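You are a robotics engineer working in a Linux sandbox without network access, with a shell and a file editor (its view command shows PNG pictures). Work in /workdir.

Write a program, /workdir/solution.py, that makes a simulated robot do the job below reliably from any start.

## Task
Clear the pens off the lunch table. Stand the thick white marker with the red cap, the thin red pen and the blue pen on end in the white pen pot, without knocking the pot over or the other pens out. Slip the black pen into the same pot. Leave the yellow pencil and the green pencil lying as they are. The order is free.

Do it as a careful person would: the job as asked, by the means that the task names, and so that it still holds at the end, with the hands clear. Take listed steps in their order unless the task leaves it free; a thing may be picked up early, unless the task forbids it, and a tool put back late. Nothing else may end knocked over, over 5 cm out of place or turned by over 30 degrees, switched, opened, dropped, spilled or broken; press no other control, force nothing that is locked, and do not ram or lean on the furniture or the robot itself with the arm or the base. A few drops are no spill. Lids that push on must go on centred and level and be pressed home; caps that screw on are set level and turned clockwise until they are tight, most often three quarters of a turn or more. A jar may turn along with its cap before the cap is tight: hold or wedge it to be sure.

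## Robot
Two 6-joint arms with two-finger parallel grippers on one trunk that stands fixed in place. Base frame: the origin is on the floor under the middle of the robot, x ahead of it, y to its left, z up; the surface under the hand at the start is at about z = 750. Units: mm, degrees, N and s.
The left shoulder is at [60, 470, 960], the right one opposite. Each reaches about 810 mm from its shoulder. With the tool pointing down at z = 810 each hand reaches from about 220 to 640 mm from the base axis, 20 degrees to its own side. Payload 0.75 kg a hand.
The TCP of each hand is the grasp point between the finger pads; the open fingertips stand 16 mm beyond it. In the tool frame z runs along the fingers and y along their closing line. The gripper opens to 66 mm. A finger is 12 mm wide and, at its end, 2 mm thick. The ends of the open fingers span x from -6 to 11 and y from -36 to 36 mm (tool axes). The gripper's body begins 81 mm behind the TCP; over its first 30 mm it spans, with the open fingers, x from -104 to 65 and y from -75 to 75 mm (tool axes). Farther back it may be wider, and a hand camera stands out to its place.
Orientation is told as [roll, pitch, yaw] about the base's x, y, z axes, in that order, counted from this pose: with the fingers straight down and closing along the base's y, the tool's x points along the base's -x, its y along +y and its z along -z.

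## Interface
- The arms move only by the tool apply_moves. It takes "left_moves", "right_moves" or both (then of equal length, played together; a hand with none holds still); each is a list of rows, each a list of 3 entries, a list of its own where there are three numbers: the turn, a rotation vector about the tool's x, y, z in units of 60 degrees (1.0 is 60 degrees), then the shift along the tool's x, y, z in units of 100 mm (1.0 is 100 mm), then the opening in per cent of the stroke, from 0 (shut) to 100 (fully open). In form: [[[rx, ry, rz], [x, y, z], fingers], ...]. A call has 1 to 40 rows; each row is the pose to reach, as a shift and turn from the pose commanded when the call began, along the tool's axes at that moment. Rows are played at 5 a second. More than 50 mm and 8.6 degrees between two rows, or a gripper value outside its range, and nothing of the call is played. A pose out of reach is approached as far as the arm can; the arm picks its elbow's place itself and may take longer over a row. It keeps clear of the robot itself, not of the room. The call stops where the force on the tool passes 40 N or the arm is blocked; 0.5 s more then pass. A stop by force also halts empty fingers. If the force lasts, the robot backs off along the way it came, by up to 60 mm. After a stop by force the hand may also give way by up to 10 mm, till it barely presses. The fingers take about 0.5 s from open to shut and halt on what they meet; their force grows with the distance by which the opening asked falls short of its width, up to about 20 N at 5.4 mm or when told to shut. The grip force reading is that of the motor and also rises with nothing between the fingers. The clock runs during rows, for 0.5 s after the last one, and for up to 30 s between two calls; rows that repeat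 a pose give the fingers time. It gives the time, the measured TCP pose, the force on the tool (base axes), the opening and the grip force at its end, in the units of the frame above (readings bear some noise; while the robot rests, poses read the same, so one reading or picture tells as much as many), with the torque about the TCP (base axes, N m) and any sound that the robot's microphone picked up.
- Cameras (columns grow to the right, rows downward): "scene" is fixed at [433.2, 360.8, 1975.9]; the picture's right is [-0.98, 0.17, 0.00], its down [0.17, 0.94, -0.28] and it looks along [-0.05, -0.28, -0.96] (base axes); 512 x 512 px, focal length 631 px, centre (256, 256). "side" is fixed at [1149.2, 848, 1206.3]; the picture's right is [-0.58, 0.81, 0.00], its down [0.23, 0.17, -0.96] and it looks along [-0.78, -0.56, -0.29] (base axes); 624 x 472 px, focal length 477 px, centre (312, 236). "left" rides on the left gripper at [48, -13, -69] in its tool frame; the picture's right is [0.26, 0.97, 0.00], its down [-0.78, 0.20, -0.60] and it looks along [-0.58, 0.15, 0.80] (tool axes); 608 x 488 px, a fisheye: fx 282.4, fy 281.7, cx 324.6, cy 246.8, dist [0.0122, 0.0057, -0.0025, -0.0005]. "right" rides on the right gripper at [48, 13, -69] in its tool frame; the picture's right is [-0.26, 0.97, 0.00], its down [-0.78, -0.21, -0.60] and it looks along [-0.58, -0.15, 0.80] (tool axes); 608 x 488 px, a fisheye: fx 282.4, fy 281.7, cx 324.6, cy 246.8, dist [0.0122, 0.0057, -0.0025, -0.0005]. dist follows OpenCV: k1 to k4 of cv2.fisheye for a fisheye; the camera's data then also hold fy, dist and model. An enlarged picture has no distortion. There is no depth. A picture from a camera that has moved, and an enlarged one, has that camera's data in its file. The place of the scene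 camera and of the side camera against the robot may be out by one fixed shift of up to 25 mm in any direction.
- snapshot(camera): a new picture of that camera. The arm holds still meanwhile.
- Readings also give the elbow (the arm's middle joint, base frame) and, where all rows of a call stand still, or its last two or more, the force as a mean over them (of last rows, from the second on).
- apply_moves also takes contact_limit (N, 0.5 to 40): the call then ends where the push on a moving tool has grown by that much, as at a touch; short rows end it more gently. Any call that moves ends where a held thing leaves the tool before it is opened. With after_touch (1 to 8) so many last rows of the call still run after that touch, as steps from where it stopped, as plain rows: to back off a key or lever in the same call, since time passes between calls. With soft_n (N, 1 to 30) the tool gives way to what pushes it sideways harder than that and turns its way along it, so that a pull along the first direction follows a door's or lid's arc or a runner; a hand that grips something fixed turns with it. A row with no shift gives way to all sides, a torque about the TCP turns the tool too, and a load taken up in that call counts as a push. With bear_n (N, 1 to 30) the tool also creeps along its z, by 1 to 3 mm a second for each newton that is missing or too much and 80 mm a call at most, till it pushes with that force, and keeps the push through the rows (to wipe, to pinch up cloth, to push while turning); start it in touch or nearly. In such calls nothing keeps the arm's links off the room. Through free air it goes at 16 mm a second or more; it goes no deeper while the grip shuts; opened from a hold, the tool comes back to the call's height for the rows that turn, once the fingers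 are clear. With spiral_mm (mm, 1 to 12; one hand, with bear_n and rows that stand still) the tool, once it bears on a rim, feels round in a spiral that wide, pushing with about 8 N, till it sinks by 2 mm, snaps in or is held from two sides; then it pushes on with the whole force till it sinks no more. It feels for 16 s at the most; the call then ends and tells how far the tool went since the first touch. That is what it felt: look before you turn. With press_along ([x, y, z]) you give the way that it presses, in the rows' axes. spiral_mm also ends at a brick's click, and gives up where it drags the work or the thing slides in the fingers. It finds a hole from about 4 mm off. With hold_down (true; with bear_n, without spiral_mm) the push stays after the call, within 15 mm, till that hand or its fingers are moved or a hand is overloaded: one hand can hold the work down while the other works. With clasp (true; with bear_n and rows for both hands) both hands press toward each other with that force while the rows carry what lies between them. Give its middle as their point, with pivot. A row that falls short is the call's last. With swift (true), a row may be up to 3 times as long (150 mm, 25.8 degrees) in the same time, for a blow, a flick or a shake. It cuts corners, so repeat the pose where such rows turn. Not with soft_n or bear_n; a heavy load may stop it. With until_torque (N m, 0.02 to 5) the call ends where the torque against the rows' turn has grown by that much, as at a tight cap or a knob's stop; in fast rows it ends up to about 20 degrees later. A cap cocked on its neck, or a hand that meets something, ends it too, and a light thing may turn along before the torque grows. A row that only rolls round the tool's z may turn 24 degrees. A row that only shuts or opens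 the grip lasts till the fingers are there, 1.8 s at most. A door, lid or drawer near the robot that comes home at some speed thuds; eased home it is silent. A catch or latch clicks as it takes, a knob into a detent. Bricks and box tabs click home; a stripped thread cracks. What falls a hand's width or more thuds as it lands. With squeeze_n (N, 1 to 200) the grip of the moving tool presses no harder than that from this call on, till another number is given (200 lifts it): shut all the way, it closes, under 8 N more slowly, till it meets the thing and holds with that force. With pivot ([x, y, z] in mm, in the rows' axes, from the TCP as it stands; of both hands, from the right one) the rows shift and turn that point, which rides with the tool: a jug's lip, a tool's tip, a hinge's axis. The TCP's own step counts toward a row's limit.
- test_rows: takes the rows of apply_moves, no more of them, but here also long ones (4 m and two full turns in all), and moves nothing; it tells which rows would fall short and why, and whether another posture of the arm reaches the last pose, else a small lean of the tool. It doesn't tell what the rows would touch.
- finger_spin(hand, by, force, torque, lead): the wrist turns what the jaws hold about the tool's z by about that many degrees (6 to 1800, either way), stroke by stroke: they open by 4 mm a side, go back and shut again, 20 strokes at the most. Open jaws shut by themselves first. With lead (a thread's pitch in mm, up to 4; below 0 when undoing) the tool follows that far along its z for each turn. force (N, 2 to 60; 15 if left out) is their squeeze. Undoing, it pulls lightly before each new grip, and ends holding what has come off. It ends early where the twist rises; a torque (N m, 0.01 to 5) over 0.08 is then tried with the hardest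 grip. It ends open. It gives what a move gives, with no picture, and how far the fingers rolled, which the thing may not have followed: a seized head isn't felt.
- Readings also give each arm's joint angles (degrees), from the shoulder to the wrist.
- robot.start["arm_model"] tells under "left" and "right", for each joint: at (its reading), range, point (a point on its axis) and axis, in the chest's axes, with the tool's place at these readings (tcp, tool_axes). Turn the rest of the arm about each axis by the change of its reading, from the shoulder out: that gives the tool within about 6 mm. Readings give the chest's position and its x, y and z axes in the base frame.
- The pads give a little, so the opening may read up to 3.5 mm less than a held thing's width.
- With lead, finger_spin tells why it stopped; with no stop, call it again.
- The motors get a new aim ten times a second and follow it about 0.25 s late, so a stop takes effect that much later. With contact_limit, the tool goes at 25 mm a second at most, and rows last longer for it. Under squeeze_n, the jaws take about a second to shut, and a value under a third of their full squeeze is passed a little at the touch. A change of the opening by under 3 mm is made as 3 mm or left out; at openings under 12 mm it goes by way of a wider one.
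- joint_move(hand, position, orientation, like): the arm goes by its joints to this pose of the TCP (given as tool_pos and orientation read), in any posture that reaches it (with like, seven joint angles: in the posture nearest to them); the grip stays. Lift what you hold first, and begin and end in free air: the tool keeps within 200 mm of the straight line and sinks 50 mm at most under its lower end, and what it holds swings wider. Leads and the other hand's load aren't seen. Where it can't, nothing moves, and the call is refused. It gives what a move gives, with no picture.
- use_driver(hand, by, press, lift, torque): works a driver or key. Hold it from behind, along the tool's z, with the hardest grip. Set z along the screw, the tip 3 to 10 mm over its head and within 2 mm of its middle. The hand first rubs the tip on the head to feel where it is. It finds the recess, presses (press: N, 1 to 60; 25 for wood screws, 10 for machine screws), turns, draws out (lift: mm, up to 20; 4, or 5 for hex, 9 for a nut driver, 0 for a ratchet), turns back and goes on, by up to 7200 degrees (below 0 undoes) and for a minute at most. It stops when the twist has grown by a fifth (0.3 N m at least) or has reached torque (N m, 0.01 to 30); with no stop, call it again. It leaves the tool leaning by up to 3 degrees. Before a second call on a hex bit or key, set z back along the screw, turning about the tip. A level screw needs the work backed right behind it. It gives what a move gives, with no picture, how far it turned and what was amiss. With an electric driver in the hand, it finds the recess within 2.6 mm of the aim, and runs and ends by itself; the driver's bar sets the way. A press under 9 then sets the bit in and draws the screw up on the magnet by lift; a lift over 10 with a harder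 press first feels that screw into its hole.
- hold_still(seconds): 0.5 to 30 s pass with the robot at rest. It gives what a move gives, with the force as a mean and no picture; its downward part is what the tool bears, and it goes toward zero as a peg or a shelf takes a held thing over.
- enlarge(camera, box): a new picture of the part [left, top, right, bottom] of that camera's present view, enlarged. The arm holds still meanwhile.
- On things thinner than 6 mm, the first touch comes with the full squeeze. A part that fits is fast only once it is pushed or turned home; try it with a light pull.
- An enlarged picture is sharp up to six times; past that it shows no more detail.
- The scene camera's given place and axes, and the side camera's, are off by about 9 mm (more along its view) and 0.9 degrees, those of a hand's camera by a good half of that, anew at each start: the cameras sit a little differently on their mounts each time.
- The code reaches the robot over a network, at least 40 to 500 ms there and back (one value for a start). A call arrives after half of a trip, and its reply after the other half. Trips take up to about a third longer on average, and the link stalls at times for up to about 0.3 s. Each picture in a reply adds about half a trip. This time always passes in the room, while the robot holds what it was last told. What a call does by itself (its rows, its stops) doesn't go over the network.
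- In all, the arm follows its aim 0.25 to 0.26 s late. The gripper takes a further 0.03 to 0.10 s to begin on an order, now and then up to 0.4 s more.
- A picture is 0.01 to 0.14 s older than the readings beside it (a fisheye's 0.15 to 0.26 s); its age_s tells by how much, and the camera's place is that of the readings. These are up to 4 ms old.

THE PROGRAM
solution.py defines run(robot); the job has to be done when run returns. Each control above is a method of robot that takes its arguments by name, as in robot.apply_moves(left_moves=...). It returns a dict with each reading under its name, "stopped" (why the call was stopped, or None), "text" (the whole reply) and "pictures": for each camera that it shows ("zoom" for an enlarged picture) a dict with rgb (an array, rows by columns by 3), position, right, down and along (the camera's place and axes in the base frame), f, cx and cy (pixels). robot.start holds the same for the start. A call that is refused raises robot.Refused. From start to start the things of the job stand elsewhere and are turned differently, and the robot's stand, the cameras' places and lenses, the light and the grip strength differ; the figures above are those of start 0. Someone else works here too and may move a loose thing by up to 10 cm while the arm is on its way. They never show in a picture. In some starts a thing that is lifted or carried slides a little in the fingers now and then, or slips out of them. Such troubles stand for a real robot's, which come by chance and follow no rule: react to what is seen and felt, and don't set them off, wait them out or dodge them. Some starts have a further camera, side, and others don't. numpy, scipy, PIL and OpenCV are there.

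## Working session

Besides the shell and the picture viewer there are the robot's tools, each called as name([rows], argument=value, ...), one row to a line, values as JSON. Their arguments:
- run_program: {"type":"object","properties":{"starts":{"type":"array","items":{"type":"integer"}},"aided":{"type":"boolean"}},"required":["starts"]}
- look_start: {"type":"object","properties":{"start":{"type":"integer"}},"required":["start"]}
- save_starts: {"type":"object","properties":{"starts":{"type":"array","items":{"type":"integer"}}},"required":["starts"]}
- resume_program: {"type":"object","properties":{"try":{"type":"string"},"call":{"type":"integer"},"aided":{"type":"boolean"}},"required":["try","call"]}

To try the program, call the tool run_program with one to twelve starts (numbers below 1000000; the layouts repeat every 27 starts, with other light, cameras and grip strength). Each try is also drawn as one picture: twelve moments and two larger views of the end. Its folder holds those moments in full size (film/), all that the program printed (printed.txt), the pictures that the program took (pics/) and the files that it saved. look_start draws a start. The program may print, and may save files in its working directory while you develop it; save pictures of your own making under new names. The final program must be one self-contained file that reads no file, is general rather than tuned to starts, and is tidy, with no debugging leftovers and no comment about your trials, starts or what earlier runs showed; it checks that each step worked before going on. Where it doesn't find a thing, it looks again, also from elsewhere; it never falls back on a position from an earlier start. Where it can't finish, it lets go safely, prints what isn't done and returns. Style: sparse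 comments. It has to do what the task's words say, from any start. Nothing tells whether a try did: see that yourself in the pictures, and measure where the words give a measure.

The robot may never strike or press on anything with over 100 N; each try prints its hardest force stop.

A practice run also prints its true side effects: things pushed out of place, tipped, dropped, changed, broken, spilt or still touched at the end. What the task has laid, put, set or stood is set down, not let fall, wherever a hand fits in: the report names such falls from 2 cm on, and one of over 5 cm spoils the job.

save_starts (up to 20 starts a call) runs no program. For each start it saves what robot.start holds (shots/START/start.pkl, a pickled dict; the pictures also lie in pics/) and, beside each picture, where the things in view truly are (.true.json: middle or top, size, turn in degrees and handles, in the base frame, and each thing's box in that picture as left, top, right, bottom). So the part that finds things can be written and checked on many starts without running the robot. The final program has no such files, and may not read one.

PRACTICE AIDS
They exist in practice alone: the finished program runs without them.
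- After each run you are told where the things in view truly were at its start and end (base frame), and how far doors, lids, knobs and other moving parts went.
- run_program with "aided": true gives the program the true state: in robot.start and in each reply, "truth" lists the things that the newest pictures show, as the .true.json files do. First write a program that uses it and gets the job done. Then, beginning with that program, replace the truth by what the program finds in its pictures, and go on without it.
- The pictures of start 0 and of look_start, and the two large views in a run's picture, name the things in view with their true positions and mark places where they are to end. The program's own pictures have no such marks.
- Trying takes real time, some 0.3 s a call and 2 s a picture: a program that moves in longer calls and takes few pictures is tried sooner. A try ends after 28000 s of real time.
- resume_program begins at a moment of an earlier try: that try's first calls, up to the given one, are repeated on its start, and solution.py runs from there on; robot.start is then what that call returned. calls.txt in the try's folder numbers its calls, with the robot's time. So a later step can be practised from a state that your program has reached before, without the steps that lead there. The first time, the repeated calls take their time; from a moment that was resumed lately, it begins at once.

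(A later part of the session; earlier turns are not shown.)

run_program(starts=[0], aided=true)

```text
start 0: the program ran to its end; ended at 390 s after 360 calls; force stops 0; side effects: none; picture: runs/008_start0/film.png
truly, at the start (base frame, mm): marker pen middle [582.0, 354.0, 759.0], turned -179.0 degrees; pot of pens top [367.0, 58.0, 754.0], turned 0.0 degrees; pen middle [515.0, 165.0, 755.0], turned -35.0 degrees; pen middle [566.0, -284.0, 755.0], turned -175.0 degrees; pen middle [566.0, -26.0, 755.0], turned 50.0 degrees; pen pot middle [367.0, 58.0, 799.0], turned 0.0 degrees
truly, at the end (base frame, mm): marker pen middle [381.0, 44.0, 821.0], turned -96.0 degrees; pot of pens top [367.0, 58.0, 754.0], turned 0.0 degrees; pen middle [368.0, 53.0, 812.0], turned 86.0 degrees; pen middle [366.0, 71.0, 814.0], turned 36.0 degrees; pen middle [356.0, 57.0, 814.0], turned -61.0 degrees; pen pot middle [367.0, 58.0, 799.0], turned 0.0 degrees
marker left (1, 20.0, 20, 0, 0) direct
trouble: stopped in row 6 (left hand): the held thing left the tool; the commanded pose is now the measured one
red left (1, 27.0, 20, 0, 0) direct
blue right (0, 27.0, 20, 0, 0) direct
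black right (1, 27.0, 20, 0, 0) direct
marker left (1, 20.0, 20, 0, 0) direct
calls 360 pictures 99 t [388.7]
```

View /workdir/runs/008_start0/film.png

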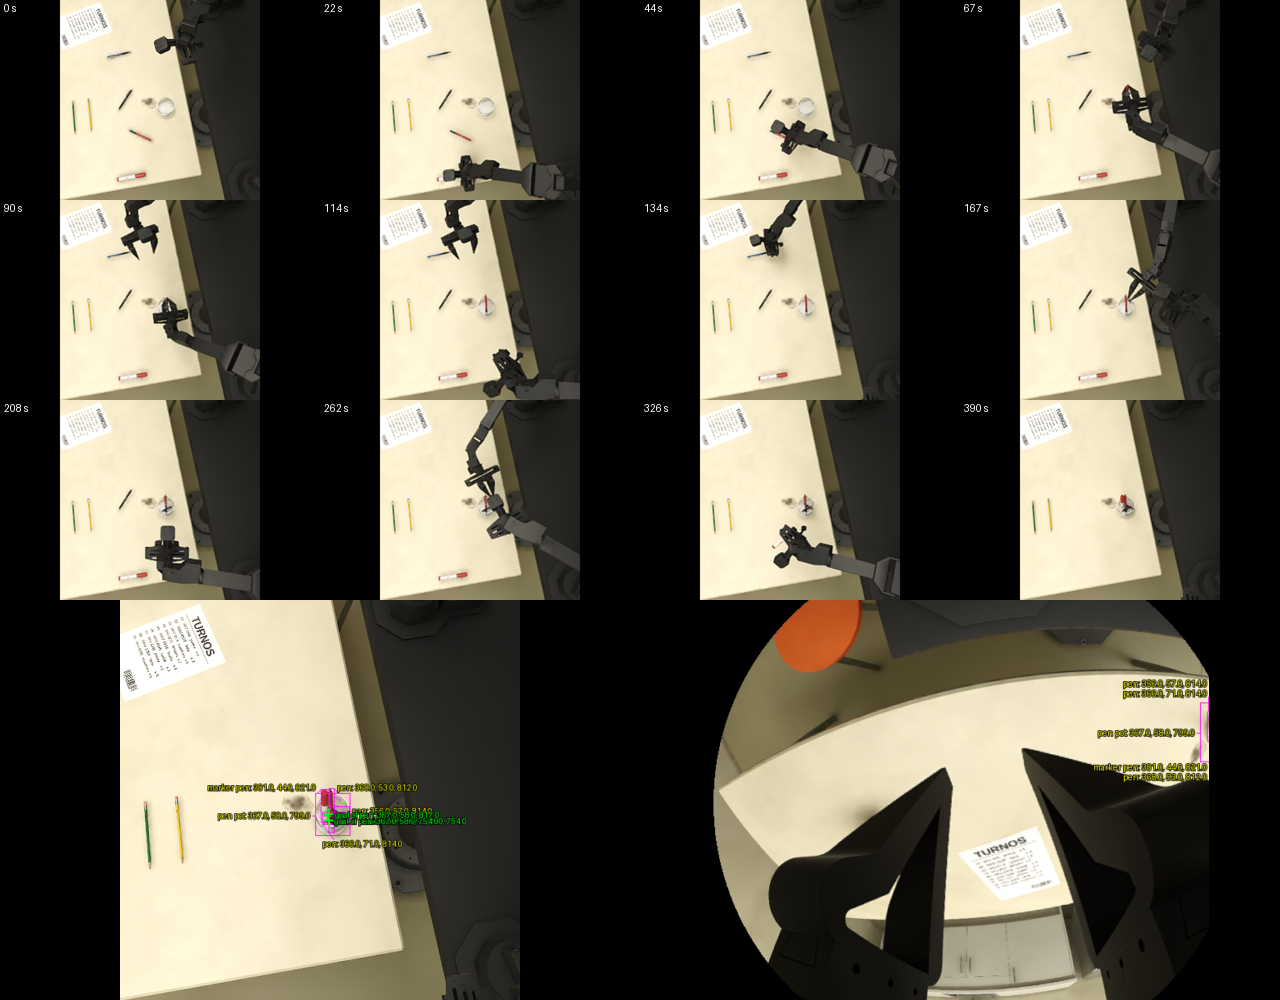

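```bash
cd /workdir; cat > dev/calls.py <<'E'
import sys,pickle,numpy as np
L=pickle.load(open(sys.argv[1]+'/log.pkl','rb'));a,b=int(sys.argv[2]),int(sys.argv[3]);who=sys.argv[4:] 
for e in L:
    if not a<=e['n']<=b: continue
    if e['kind']!='call': print('   ',e['kind'],np.round(e['result']).tolist() if isinstance(e['result'],np.ndarray) else (e['result'] if e['kind']!='read_table' else ''));continue
    r=e['reply'];A=e['arguments']
    h=A.get('hand') or ('left' if 'left_moves' in A else 'right' if 'right_moves' in A else None)
    T=' '.join(f"{n}{[int(x) for x in e['truth'][n]['centre']]}{[int(x) for x in e['truth'][n]['foot_top_z']]}y{e['truth'][n]['yaw']:.0f}" for n in who)
    if h: print(e['n'],r['t'],e['method'][:5],h[0],r[h+'_tool_pos'],'F',np.round(r[h+'_force']).astype(int).tolist(),'w',r[h+'_gripper_width'],'gf',r[h+'_gripper_force'],(r['stopped'] or '')[:60],T)
    elif e['method']=='enlarge': print(e['n'],'pic',A['camera'],T)
E
python dev/calls.py runs/008_start0 1 45 marker
```

```text
1 1.6 joint r [354.7, -335.5, 1110.2] F [13, 6, 8] w 66.0 gf 0.0  marker[582, 354, 759][750, 768]y-179
2 3.2 joint r [232.8, -507.8, 1072.9] F [7, -1, 7] w 66.0 gf 0.1  marker[582, 354, 759][750, 768]y-179
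3 4.2 joint r [239.0, -509.6, 1060.7] F [-2, -2, 5] w 66.0 gf 0.1  marker[582, 354, 759][750, 768]y-179
4 5.8 joint l [232.8, 508.7, 1072.6] F [8, 4, 8] w 66.0 gf 0.1  marker[582, 354, 759][750, 768]y-179
5 6.8 joint l [238.9, 509.6, 1061.2] F [-1, 0, 6] w 66.0 gf 0.1  marker[582, 354, 759][750, 768]y-179
6 pic scene marker[582, 354, 759][750, 768]y-179
7 pic scene marker[582, 354, 759][750, 768]y-179
8 pic scene marker[582, 354, 759][750, 768]y-179
9 pic scene marker[582, 354, 759][750, 768]y-179
10 pic scene marker[582, 354, 759][750, 768]y-179
11 pic scene marker[582, 354, 759][750, 768]y-179
    read_table 
12 9.5 apply l [239.1, 510.0, 1059.7] F [-2, 0, 5] w 66.0 gf 0.1  marker[582, 354, 759][750, 768]y-179
13 11.4 joint l [530.9, 354.5, 924.3] F [-14, 5, 0] w 66.0 gf 0.0  marker[582, 354, 759][750, 768]y-179
14 12.4 joint l [528.4, 354.9, 884.1] F [-6, 3, 4] w 66.0 gf 0.1  marker[582, 354, 759][750, 768]y-179
16 pic left marker[582, 354, 759][750, 768]y-179
    find_lying [[649.0, 355.0, 759.0], [515.0, 353.0, 759.0]]
17 15.1 apply l [530.3, 353.9, 821.0] F [3, 0, 6] w 66.0 gf 0.1  marker[582, 354, 759][750, 768]y-179
19 pic left marker[582, 354, 759][750, 768]y-179
    find_lying [[649.0, 355.0, 759.0], [515.0, 353.0, 759.0]]
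20 17.7 apply l [530.3, 353.8, 788.1] F [4, 0, 6] w 44.0 gf 0.1  marker[582, 354, 759][750, 768]y-179
22 pic left marker[582, 354, 759][750, 768]y-179
    find_lying [[649.0, 355.0, 759.0], [515.0, 353.0, 759.0]]
23 20.1 apply l [529.9, 354.1, 773.3] F [2, 0, 6] w 44.0 gf 0.1  marker[582, 354, 759][750, 768]y-179
24 21.0 apply l [529.8, 354.1, 769.2] F [-1, 1, 8] w 43.9 gf 0.0  marker[582, 354, 759][750, 768]y-179
25 21.9 apply l [530.3, 353.9, 769.0] F [-4, 0, 13] w 43.5 gf 0.1  marker[582, 354, 759][750, 768]y-179
26 22.8 apply l [530.3, 353.9, 769.0] F [-10, 3, 12] w 43.5 gf 0.0  marker[582, 354, 759][750, 768]y-179
27 24.6 apply l [530.5, 347.7, 768.7] F [-4, -3, 12] w 19.6 gf 11.1  marker[583, 343, 759][750, 769]y178
28 27.2 apply l [523.1, 355.8, 830.7] F [7, -2, 2] w 0.0 gf 15.2 stopped in row 6 (left hand): the held thing left the tool;  marker[574, 353, 759][750, 768]y179
29 28.5 apply l [522.5, 355.7, 830.5] F [1, 0, 2] w 65.6 gf 0.0  marker[574, 353, 759][750, 768]y179
30 30.1 apply l [521.1, 356.8, 925.8] F [1, 0, -10] w 65.6 gf 0.0  marker[574, 353, 759][750, 768]y179
31 31.1 apply r [239.4, -509.6, 1058.6] F [-1, 0, 0] w 66.0 gf 0.1  marker[574, 353, 759][750, 768]y179
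32 33.0 joint l [234.2, 508.8, 1072.7] F [10, 1, 6] w 65.6 gf 0.1  marker[574, 353, 759][750, 768]y179
33 34.0 joint l [239.6, 510.2, 1060.9] F [-1, -1, 1] w 65.6 gf 0.1  marker[574, 353, 759][750, 768]y179
34 pic scene marker[574, 353, 759][750, 768]y179
35 pic scene marker[574, 353, 759][750, 768]y179
36 pic scene marker[574, 353, 759][750, 768]y179
37 pic scene marker[574, 353, 759][750, 768]y179
38 pic scene marker[574, 353, 759][750, 768]y179
39 pic scene marker[574, 353, 759][750, 768]y179
    read_table 
40 36.6 apply l [239.6, 510.2, 1060.1] F [-1, -1, 4] w 65.6 gf 0.0  marker[574, 353, 759][750, 768]y179
41 38.5 joint l [475.6, 195.4, 924.5] F [-11, 8, 1] w 65.6 gf 0.0  marker[574, 353, 759][750, 768]y179
42 39.5 joint l [473.3, 195.6, 883.9] F [-7, 5, 2] w 65.6 gf 0.0  marker[574, 353, 759][750, 768]y179
44 pic left marker[574, 353, 759][750, 768]y179
    find_lying [[573.0, 124.0, 755.0], [457.0, 206.0, 755.0]]
45 42.3 apply l [474.4, 194.2, 820.8] F [3, -1, 5] w 65.6 gf 0.2  marker[574, 353, 759][750, 768]y179
```

```bash
cd /workdir; python dev/calls.py runs/008_start0 50 115 red | grep -v "align\|pic" | cut -c1-170; python dev/calls.py runs/008_start0 312 352 marker | grep -v "align\|pic" | cut -c1-170
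```

```text
    find_lying [[573.0, 124.0, 755.0], [457.0, 206.0, 755.0]]
51 47.7 apply l [473.8, 193.9, 773.5] F [1, -1, 6] w 35.7 gf 0.1  red[515, 165, 755][750, 760]y-35
52 48.6 apply l [473.7, 193.9, 769.7] F [-2, 0, 9] w 35.5 gf 0.0  red[515, 165, 755][750, 760]y-35
53 49.5 apply l [473.9, 193.8, 769.6] F [-5, 3, 14] w 35.5 gf 0.0  red[515, 165, 755][750, 760]y-35
54 50.4 apply l [474.0, 193.7, 769.6] F [-5, 3, 16] w 35.5 gf 0.0  red[515, 165, 755][750, 760]y-35
55 52.8 apply l [473.6, 190.5, 769.4] F [-1, -1, 10] w 11.2 gf 11.9  red[512, 157, 754][746, 762]y-37
56 55.1 apply l [468.4, 196.5, 860.8] F [0, -1, -9] w 11.1 gf 12.2  red[507, 166, 844][834, 854]y-37
57 56.7 joint l [414.2, 115.6, 932.9] F [15, -10, -2] w 11.1 gf 11.5  red[453, 115, 899][863, 935]y13
58 58.5 joint l [363.5, 53.2, 1064.7] F [16, -9, 0] w 11.1 gf 11.7  red[362, 46, 1009][938, 1080]y71
59 59.5 joint l [367.0, 50.3, 1040.5] F [-3, 3, 3] w 11.1 gf 11.8  red[363, 45, 985][914, 1056]y83
60 61.4 joint r [418.6, -133.3, 1069.9] F [-14, -9, -5] w 66.0 gf 0.1  red[363, 45, 984][913, 1055]y83
61 62.4 joint r [426.2, -128.3, 1029.7] F [-9, -5, -1] w 66.0 gf 0.0  red[363, 45, 984][913, 1054]y83
64 65.5 joint r [340.8, -82.5, 1023.0] F [14, 15, 4] w 66.0 gf 0.2  red[363, 45, 983][912, 1054]y84
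65 67.0 joint r [263.2, -52.0, 1066.0] F [7, 18, 6] w 66.0 gf 0.0  red[363, 45, 983][912, 1054]y84
66 68.6 joint r [182.9, -32.3, 1136.4] F [1, 16, 6] w 66.0 gf 0.0  red[363, 45, 982][911, 1053]y84
67 69.8 joint r [184.4, -4.0, 1032.4] F [0, -2, 3] w 66.0 gf 0.1  red[363, 45, 982][911, 1053]y84
    find_held [[364.0, 51.0, 911.0], [362.0, 39.0, 1053.0]]
71 72.6 apply l [368.1, 53.0, 1025.7] F [1, 0, 6] w 11.1 gf 11.4  red[364, 47, 970][899, 1041]y82
72 74.3 apply l [368.6, 56.4, 991.0] F [2, -1, 7] w 11.1 gf 11.6  red[364, 51, 936][865, 1007]y82
75 77.4 joint r [264.1, -43.8, 1007.9] F [-5, -12, -6] w 66.0 gf 0.1  red[364, 51, 934][863, 1005]y83
76 79.0 joint r [339.1, -80.3, 1021.6] F [-9, -10, -8] w 66.0 gf 0.1  red[364, 51, 934][863, 1005]y83
77 80.5 joint r [420.0, -129.3, 1065.0] F [-11, -5, -6] w 66.0 gf 0.0  red[364, 52, 933][863, 1004]y83
78 81.5 joint r [425.8, -126.0, 1032.2] F [-2, -3, 4] w 66.0 gf 0.1  red[364, 52, 933][862, 1004]y84
    find_held [[365.0, 58.0, 862.0], [363.0, 46.0, 1004.0]]
82 85.2 apply l [369.2, 57.9, 960.3] F [2, 0, 5] w 11.1 gf 11.4  red[364, 52, 905][834, 976]y83
83 87.1 apply l [369.9, 60.3, 926.6] F [1, -1, 6] w 11.1 gf 11.7  red[364, 54, 872][801, 943]y83
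84 89.0 apply l [370.6, 62.4, 896.5] F [1, -2, 7] w 11.1 gf 11.5  red[364, 55, 842][771, 913]y83
87 92.0 joint r [342.8, -78.8, 995.9] F [15, 16, 4] w 66.0 gf 0.2  red[364, 56, 841][770, 912]y83
88 93.6 joint r [266.5, -43.0, 1010.5] F [8, 19, 4] w 66.0 gf 0.1  red[364, 56, 841][770, 912]y84
89 95.2 joint r [184.1, -8.0, 1054.9] F [1, 20, 4] w 66.0 gf 0.0  red[364, 57, 840][769, 911]y84
90 96.1 joint r [183.7, -4.0, 1033.0] F [0, 2, 5] w 66.0 gf 0.0  red[363, 57, 840][769, 911]y84
    find_held [[364.0, 63.0, 769.0], [362.0, 51.0, 911.0]]
94 99.4 apply l [371.4, 64.1, 881.5] F [1, -3, 6] w 11.1 gf 12.1  red[365, 57, 827][756, 898]y82
95 100.5 apply l [370.8, 64.1, 880.6] F [-3, -1, 5] w 32.1 gf 0.1  red[366, 53, 812][749, 874]y86
96 102.6 apply l [369.3, 94.3, 949.3] F [4, -6, -8] w 32.1 gf 0.1  red[366, 53, 812][749, 874]y86
97 103.9 apply l [369.0, 111.9, 999.0] F [1, 0, -8] w 32.1 gf 0.1  red[366, 53, 812][749, 874]y86
100 106.9 joint r [263.8, -43.8, 1009.9] F [-5, -13, -6] w 66.0 gf 0.1  red[366, 53, 812][749, 874]y86
101 108.5 joint r [338.3, -80.3, 1021.1] F [-9, -8, -6] w 66.0 gf 0.1  red[366, 53, 812][749, 874]y86
102 110.1 joint r [419.9, -129.2, 1063.1] F [-10, -4, -7] w 66.0 gf 0.0  red[366, 53, 812][749, 874]y86
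103 111.1 joint r [425.6, -126.3, 1031.1] F [-4, -3, 2] w 66.0 gf 0.1  red[366, 53, 812][749, 874]y86
    find_potted [[368.0, 88.0, 751.0], [364.0, 18.0, 873.0]]
107 114.4 joint l [348.7, 308.3, 1039.4] F [14, -4, 2] w 32.1 gf 0.0  red[366, 53, 812][749, 874]y86
108 116.0 joint l [234.3, 507.3, 1072.3] F [10, 1, 5] w 32.1 gf 0.0  red[366, 53, 812][749, 874]y86
109 117.0 joint l [239.7, 509.7, 1061.1] F [-1, -1, 5] w 32.1 gf 0.0  red[366, 53, 812][749, 874]y86
110 119.0 joint r [234.5, -507.0, 1073.2] F [10, 0, 5] w 66.0 gf 0.1  red[366, 53, 812][749, 874]y86
111 120.0 joint r [239.8, -509.3, 1061.1] F [0, 0, 5] w 66.0 gf 0.0  red[366, 53, 812][749, 874]y86
    find_potted [[371.0, 88.0, 751.0], [367.0, 18.0, 873.0]]
    find_potted [[396.0, 92.0, 875.0], [336.0, 50.0, 753.0]]
    find_potted [[374.0, 26.0, 753.0], [340.0, 88.0, 875.0]]
    find_held [[365.0, 65.0, 911.0], [357.0, 41.0, 1043.0]]
314 341.4 apply l [376.6, 43.3, 1016.9] F [-11, 10, 0] w 19.4 gf 10.9  marker[370, 38, 958][890, 1026]y-106
315 343.1 apply l [378.8, 45.3, 986.5] F [2, 0, 7] w 19.4 gf 10.9  marker[372, 39, 928][860, 996]y-112
318 346.1 joint r [264.2, -43.4, 1006.2] F [-4, -10, -5] w 32.1 gf 0.0  marker[372, 39, 927][858, 995]y-111
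319 347.7 joint r [339.6, -80.5, 1019.7] F [-7, -7, -7] w 32.1 gf 0.1  marker[372, 40, 926][858, 994]y-110
320 349.3 joint r [420.7, -129.4, 1061.6] F [-8, -4, -6] w 32.1 gf 0.0  marker[372, 40, 926][858, 994]y-109
321 350.3 joint r [425.6, -126.5, 1031.1] F [-3, -2, 3] w 32.1 gf 0.0  marker[372, 40, 926][857, 994]y-109
    find_held [[376.0, 52.0, 859.0], [368.0, 28.0, 991.0]]
325 353.7 apply l [383.3, 48.9, 958.2] F [2, -2, 5] w 19.4 gf 10.3  marker[376, 43, 900][831, 968]y-111
326 355.6 apply l [386.0, 54.6, 924.6] F [2, -1, 5] w 19.4 gf 11.2  marker[379, 48, 866][798, 935]y-111
327 357.5 apply l [387.7, 59.6, 895.4] F [2, -2, 4] w 19.4 gf 10.6  marker[380, 53, 838][769, 906]y-111
330 360.6 joint r [341.8, -78.9, 995.5] F [14, 15, 4] w 32.1 gf 0.1  marker[380, 54, 836][768, 904]y-109
331 362.2 joint r [266.1, -42.9, 1010.6] F [7, 15, 2] w 32.1 gf 0.0  marker[379, 54, 836][767, 904]y-109
332 363.7 joint r [184.4, -8.0, 1054.8] F [1, 21, 4] w 32.1 gf 0.1  marker[379, 54, 835][767, 903]y-108
333 364.7 joint r [184.6, -3.9, 1031.3] F [0, -5, 0] w 32.1 gf 0.0  marker[379, 54, 835][767, 903]y-108
    find_held [[382.0, 63.0, 768.0], [376.0, 45.0, 902.0]]
337 368.0 apply l [388.7, 62.6, 880.8] F [-2, 2, 5] w 19.4 gf 10.7  marker[381, 56, 823][755, 891]y-109
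338 369.1 apply l [389.2, 63.0, 880.5] F [-2, 2, 5] w 40.3 gf 0.1  marker[381, 44, 821][753, 889]y-96
339 371.2 apply l [396.5, 93.4, 943.7] F [4, -4, -8] w 40.3 gf 0.1  marker[381, 44, 821][753, 889]y-96
340 372.5 apply l [402.5, 110.9, 991.0] F [0, -3, -8] w 40.3 gf 0.1  marker[381, 44, 821][753, 889]y-96
343 375.5 joint r [264.3, -43.6, 1008.2] F [-4, -9, -3] w 32.1 gf 0.0  marker[381, 44, 821][753, 889]y-96
344 377.1 joint r [338.9, -80.5, 1019.6] F [-4, -4, -4] w 32.1 gf 0.1  marker[381, 44, 821][753, 889]y-96
345 378.7 joint r [419.8, -129.2, 1061.1] F [-7, -3, -7] w 32.1 gf 0.1  marker[381, 44, 821][753, 889]y-96
346 379.7 joint r [425.9, -126.0, 1030.4] F [-5, -3, 2] w 32.1 gf 0.1  marker[381, 44, 821][753, 889]y-96
    find_potted [[370.0, 88.0, 751.0], [366.0, 18.0, 873.0]]
    find_potted [[396.0, 92.0, 875.0], [336.0, 50.0, 753.0]]
    find_potted [[373.0, 26.0, 753.0], [339.0, 88.0, 875.0]]
    find_potted [[382.0, 57.0, 755.0], [380.0, 31.0, 887.0]]
350 383.0 joint l [360.9, 318.3, 1040.9] F [14, -3, 2] w 40.3 gf 0.0  marker[381, 44, 821][753, 889]y-96
351 384.6 joint l [234.7, 507.5, 1072.6] F [10, 2, 5] w 40.3 gf 0.0  marker[381, 44, 821][753, 889]y-96
352 385.6 joint l [240.0, 509.4, 1060.5] F [-2, -2, 1] w 40.3 gf 0.1  marker[381, 44, 821][753, 889]y-96
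```

```bash
cd /workdir; ls runs/008_start0/pics/*zoom.png | wc -l; cat > dev/sheet.py <<'E'
import sys,glob,cv2,numpy as np
d,a,b,cols,size=sys.argv[1],*map(int,sys.argv[2:6])
F=sorted(glob.glob(d+'/pics/*zoom.png'),key=lambda f:int(f.split('/')[-1].split('_')[0]))
ims=[]
for k in range(a,min(b,len(F))+1):
    im=cv2.resize(cv2.imread(F[k-1]),(size,size),interpolation=cv2.INTER_AREA);cv2.putText(im,str(k),(4,16),0,.55,(0,0,255),2);ims.append(im)
ims+=[ims[0]*0]*(-len(ims)%cols)
cv2.imwrite('dev/m0.png',np.vstack([np.hstack(ims[i:i+cols]) for i in range(0,len(ims),cols)]))
E
python dev/sheet.py runs/008_start0 1 30 6 300
```

```text
99
```

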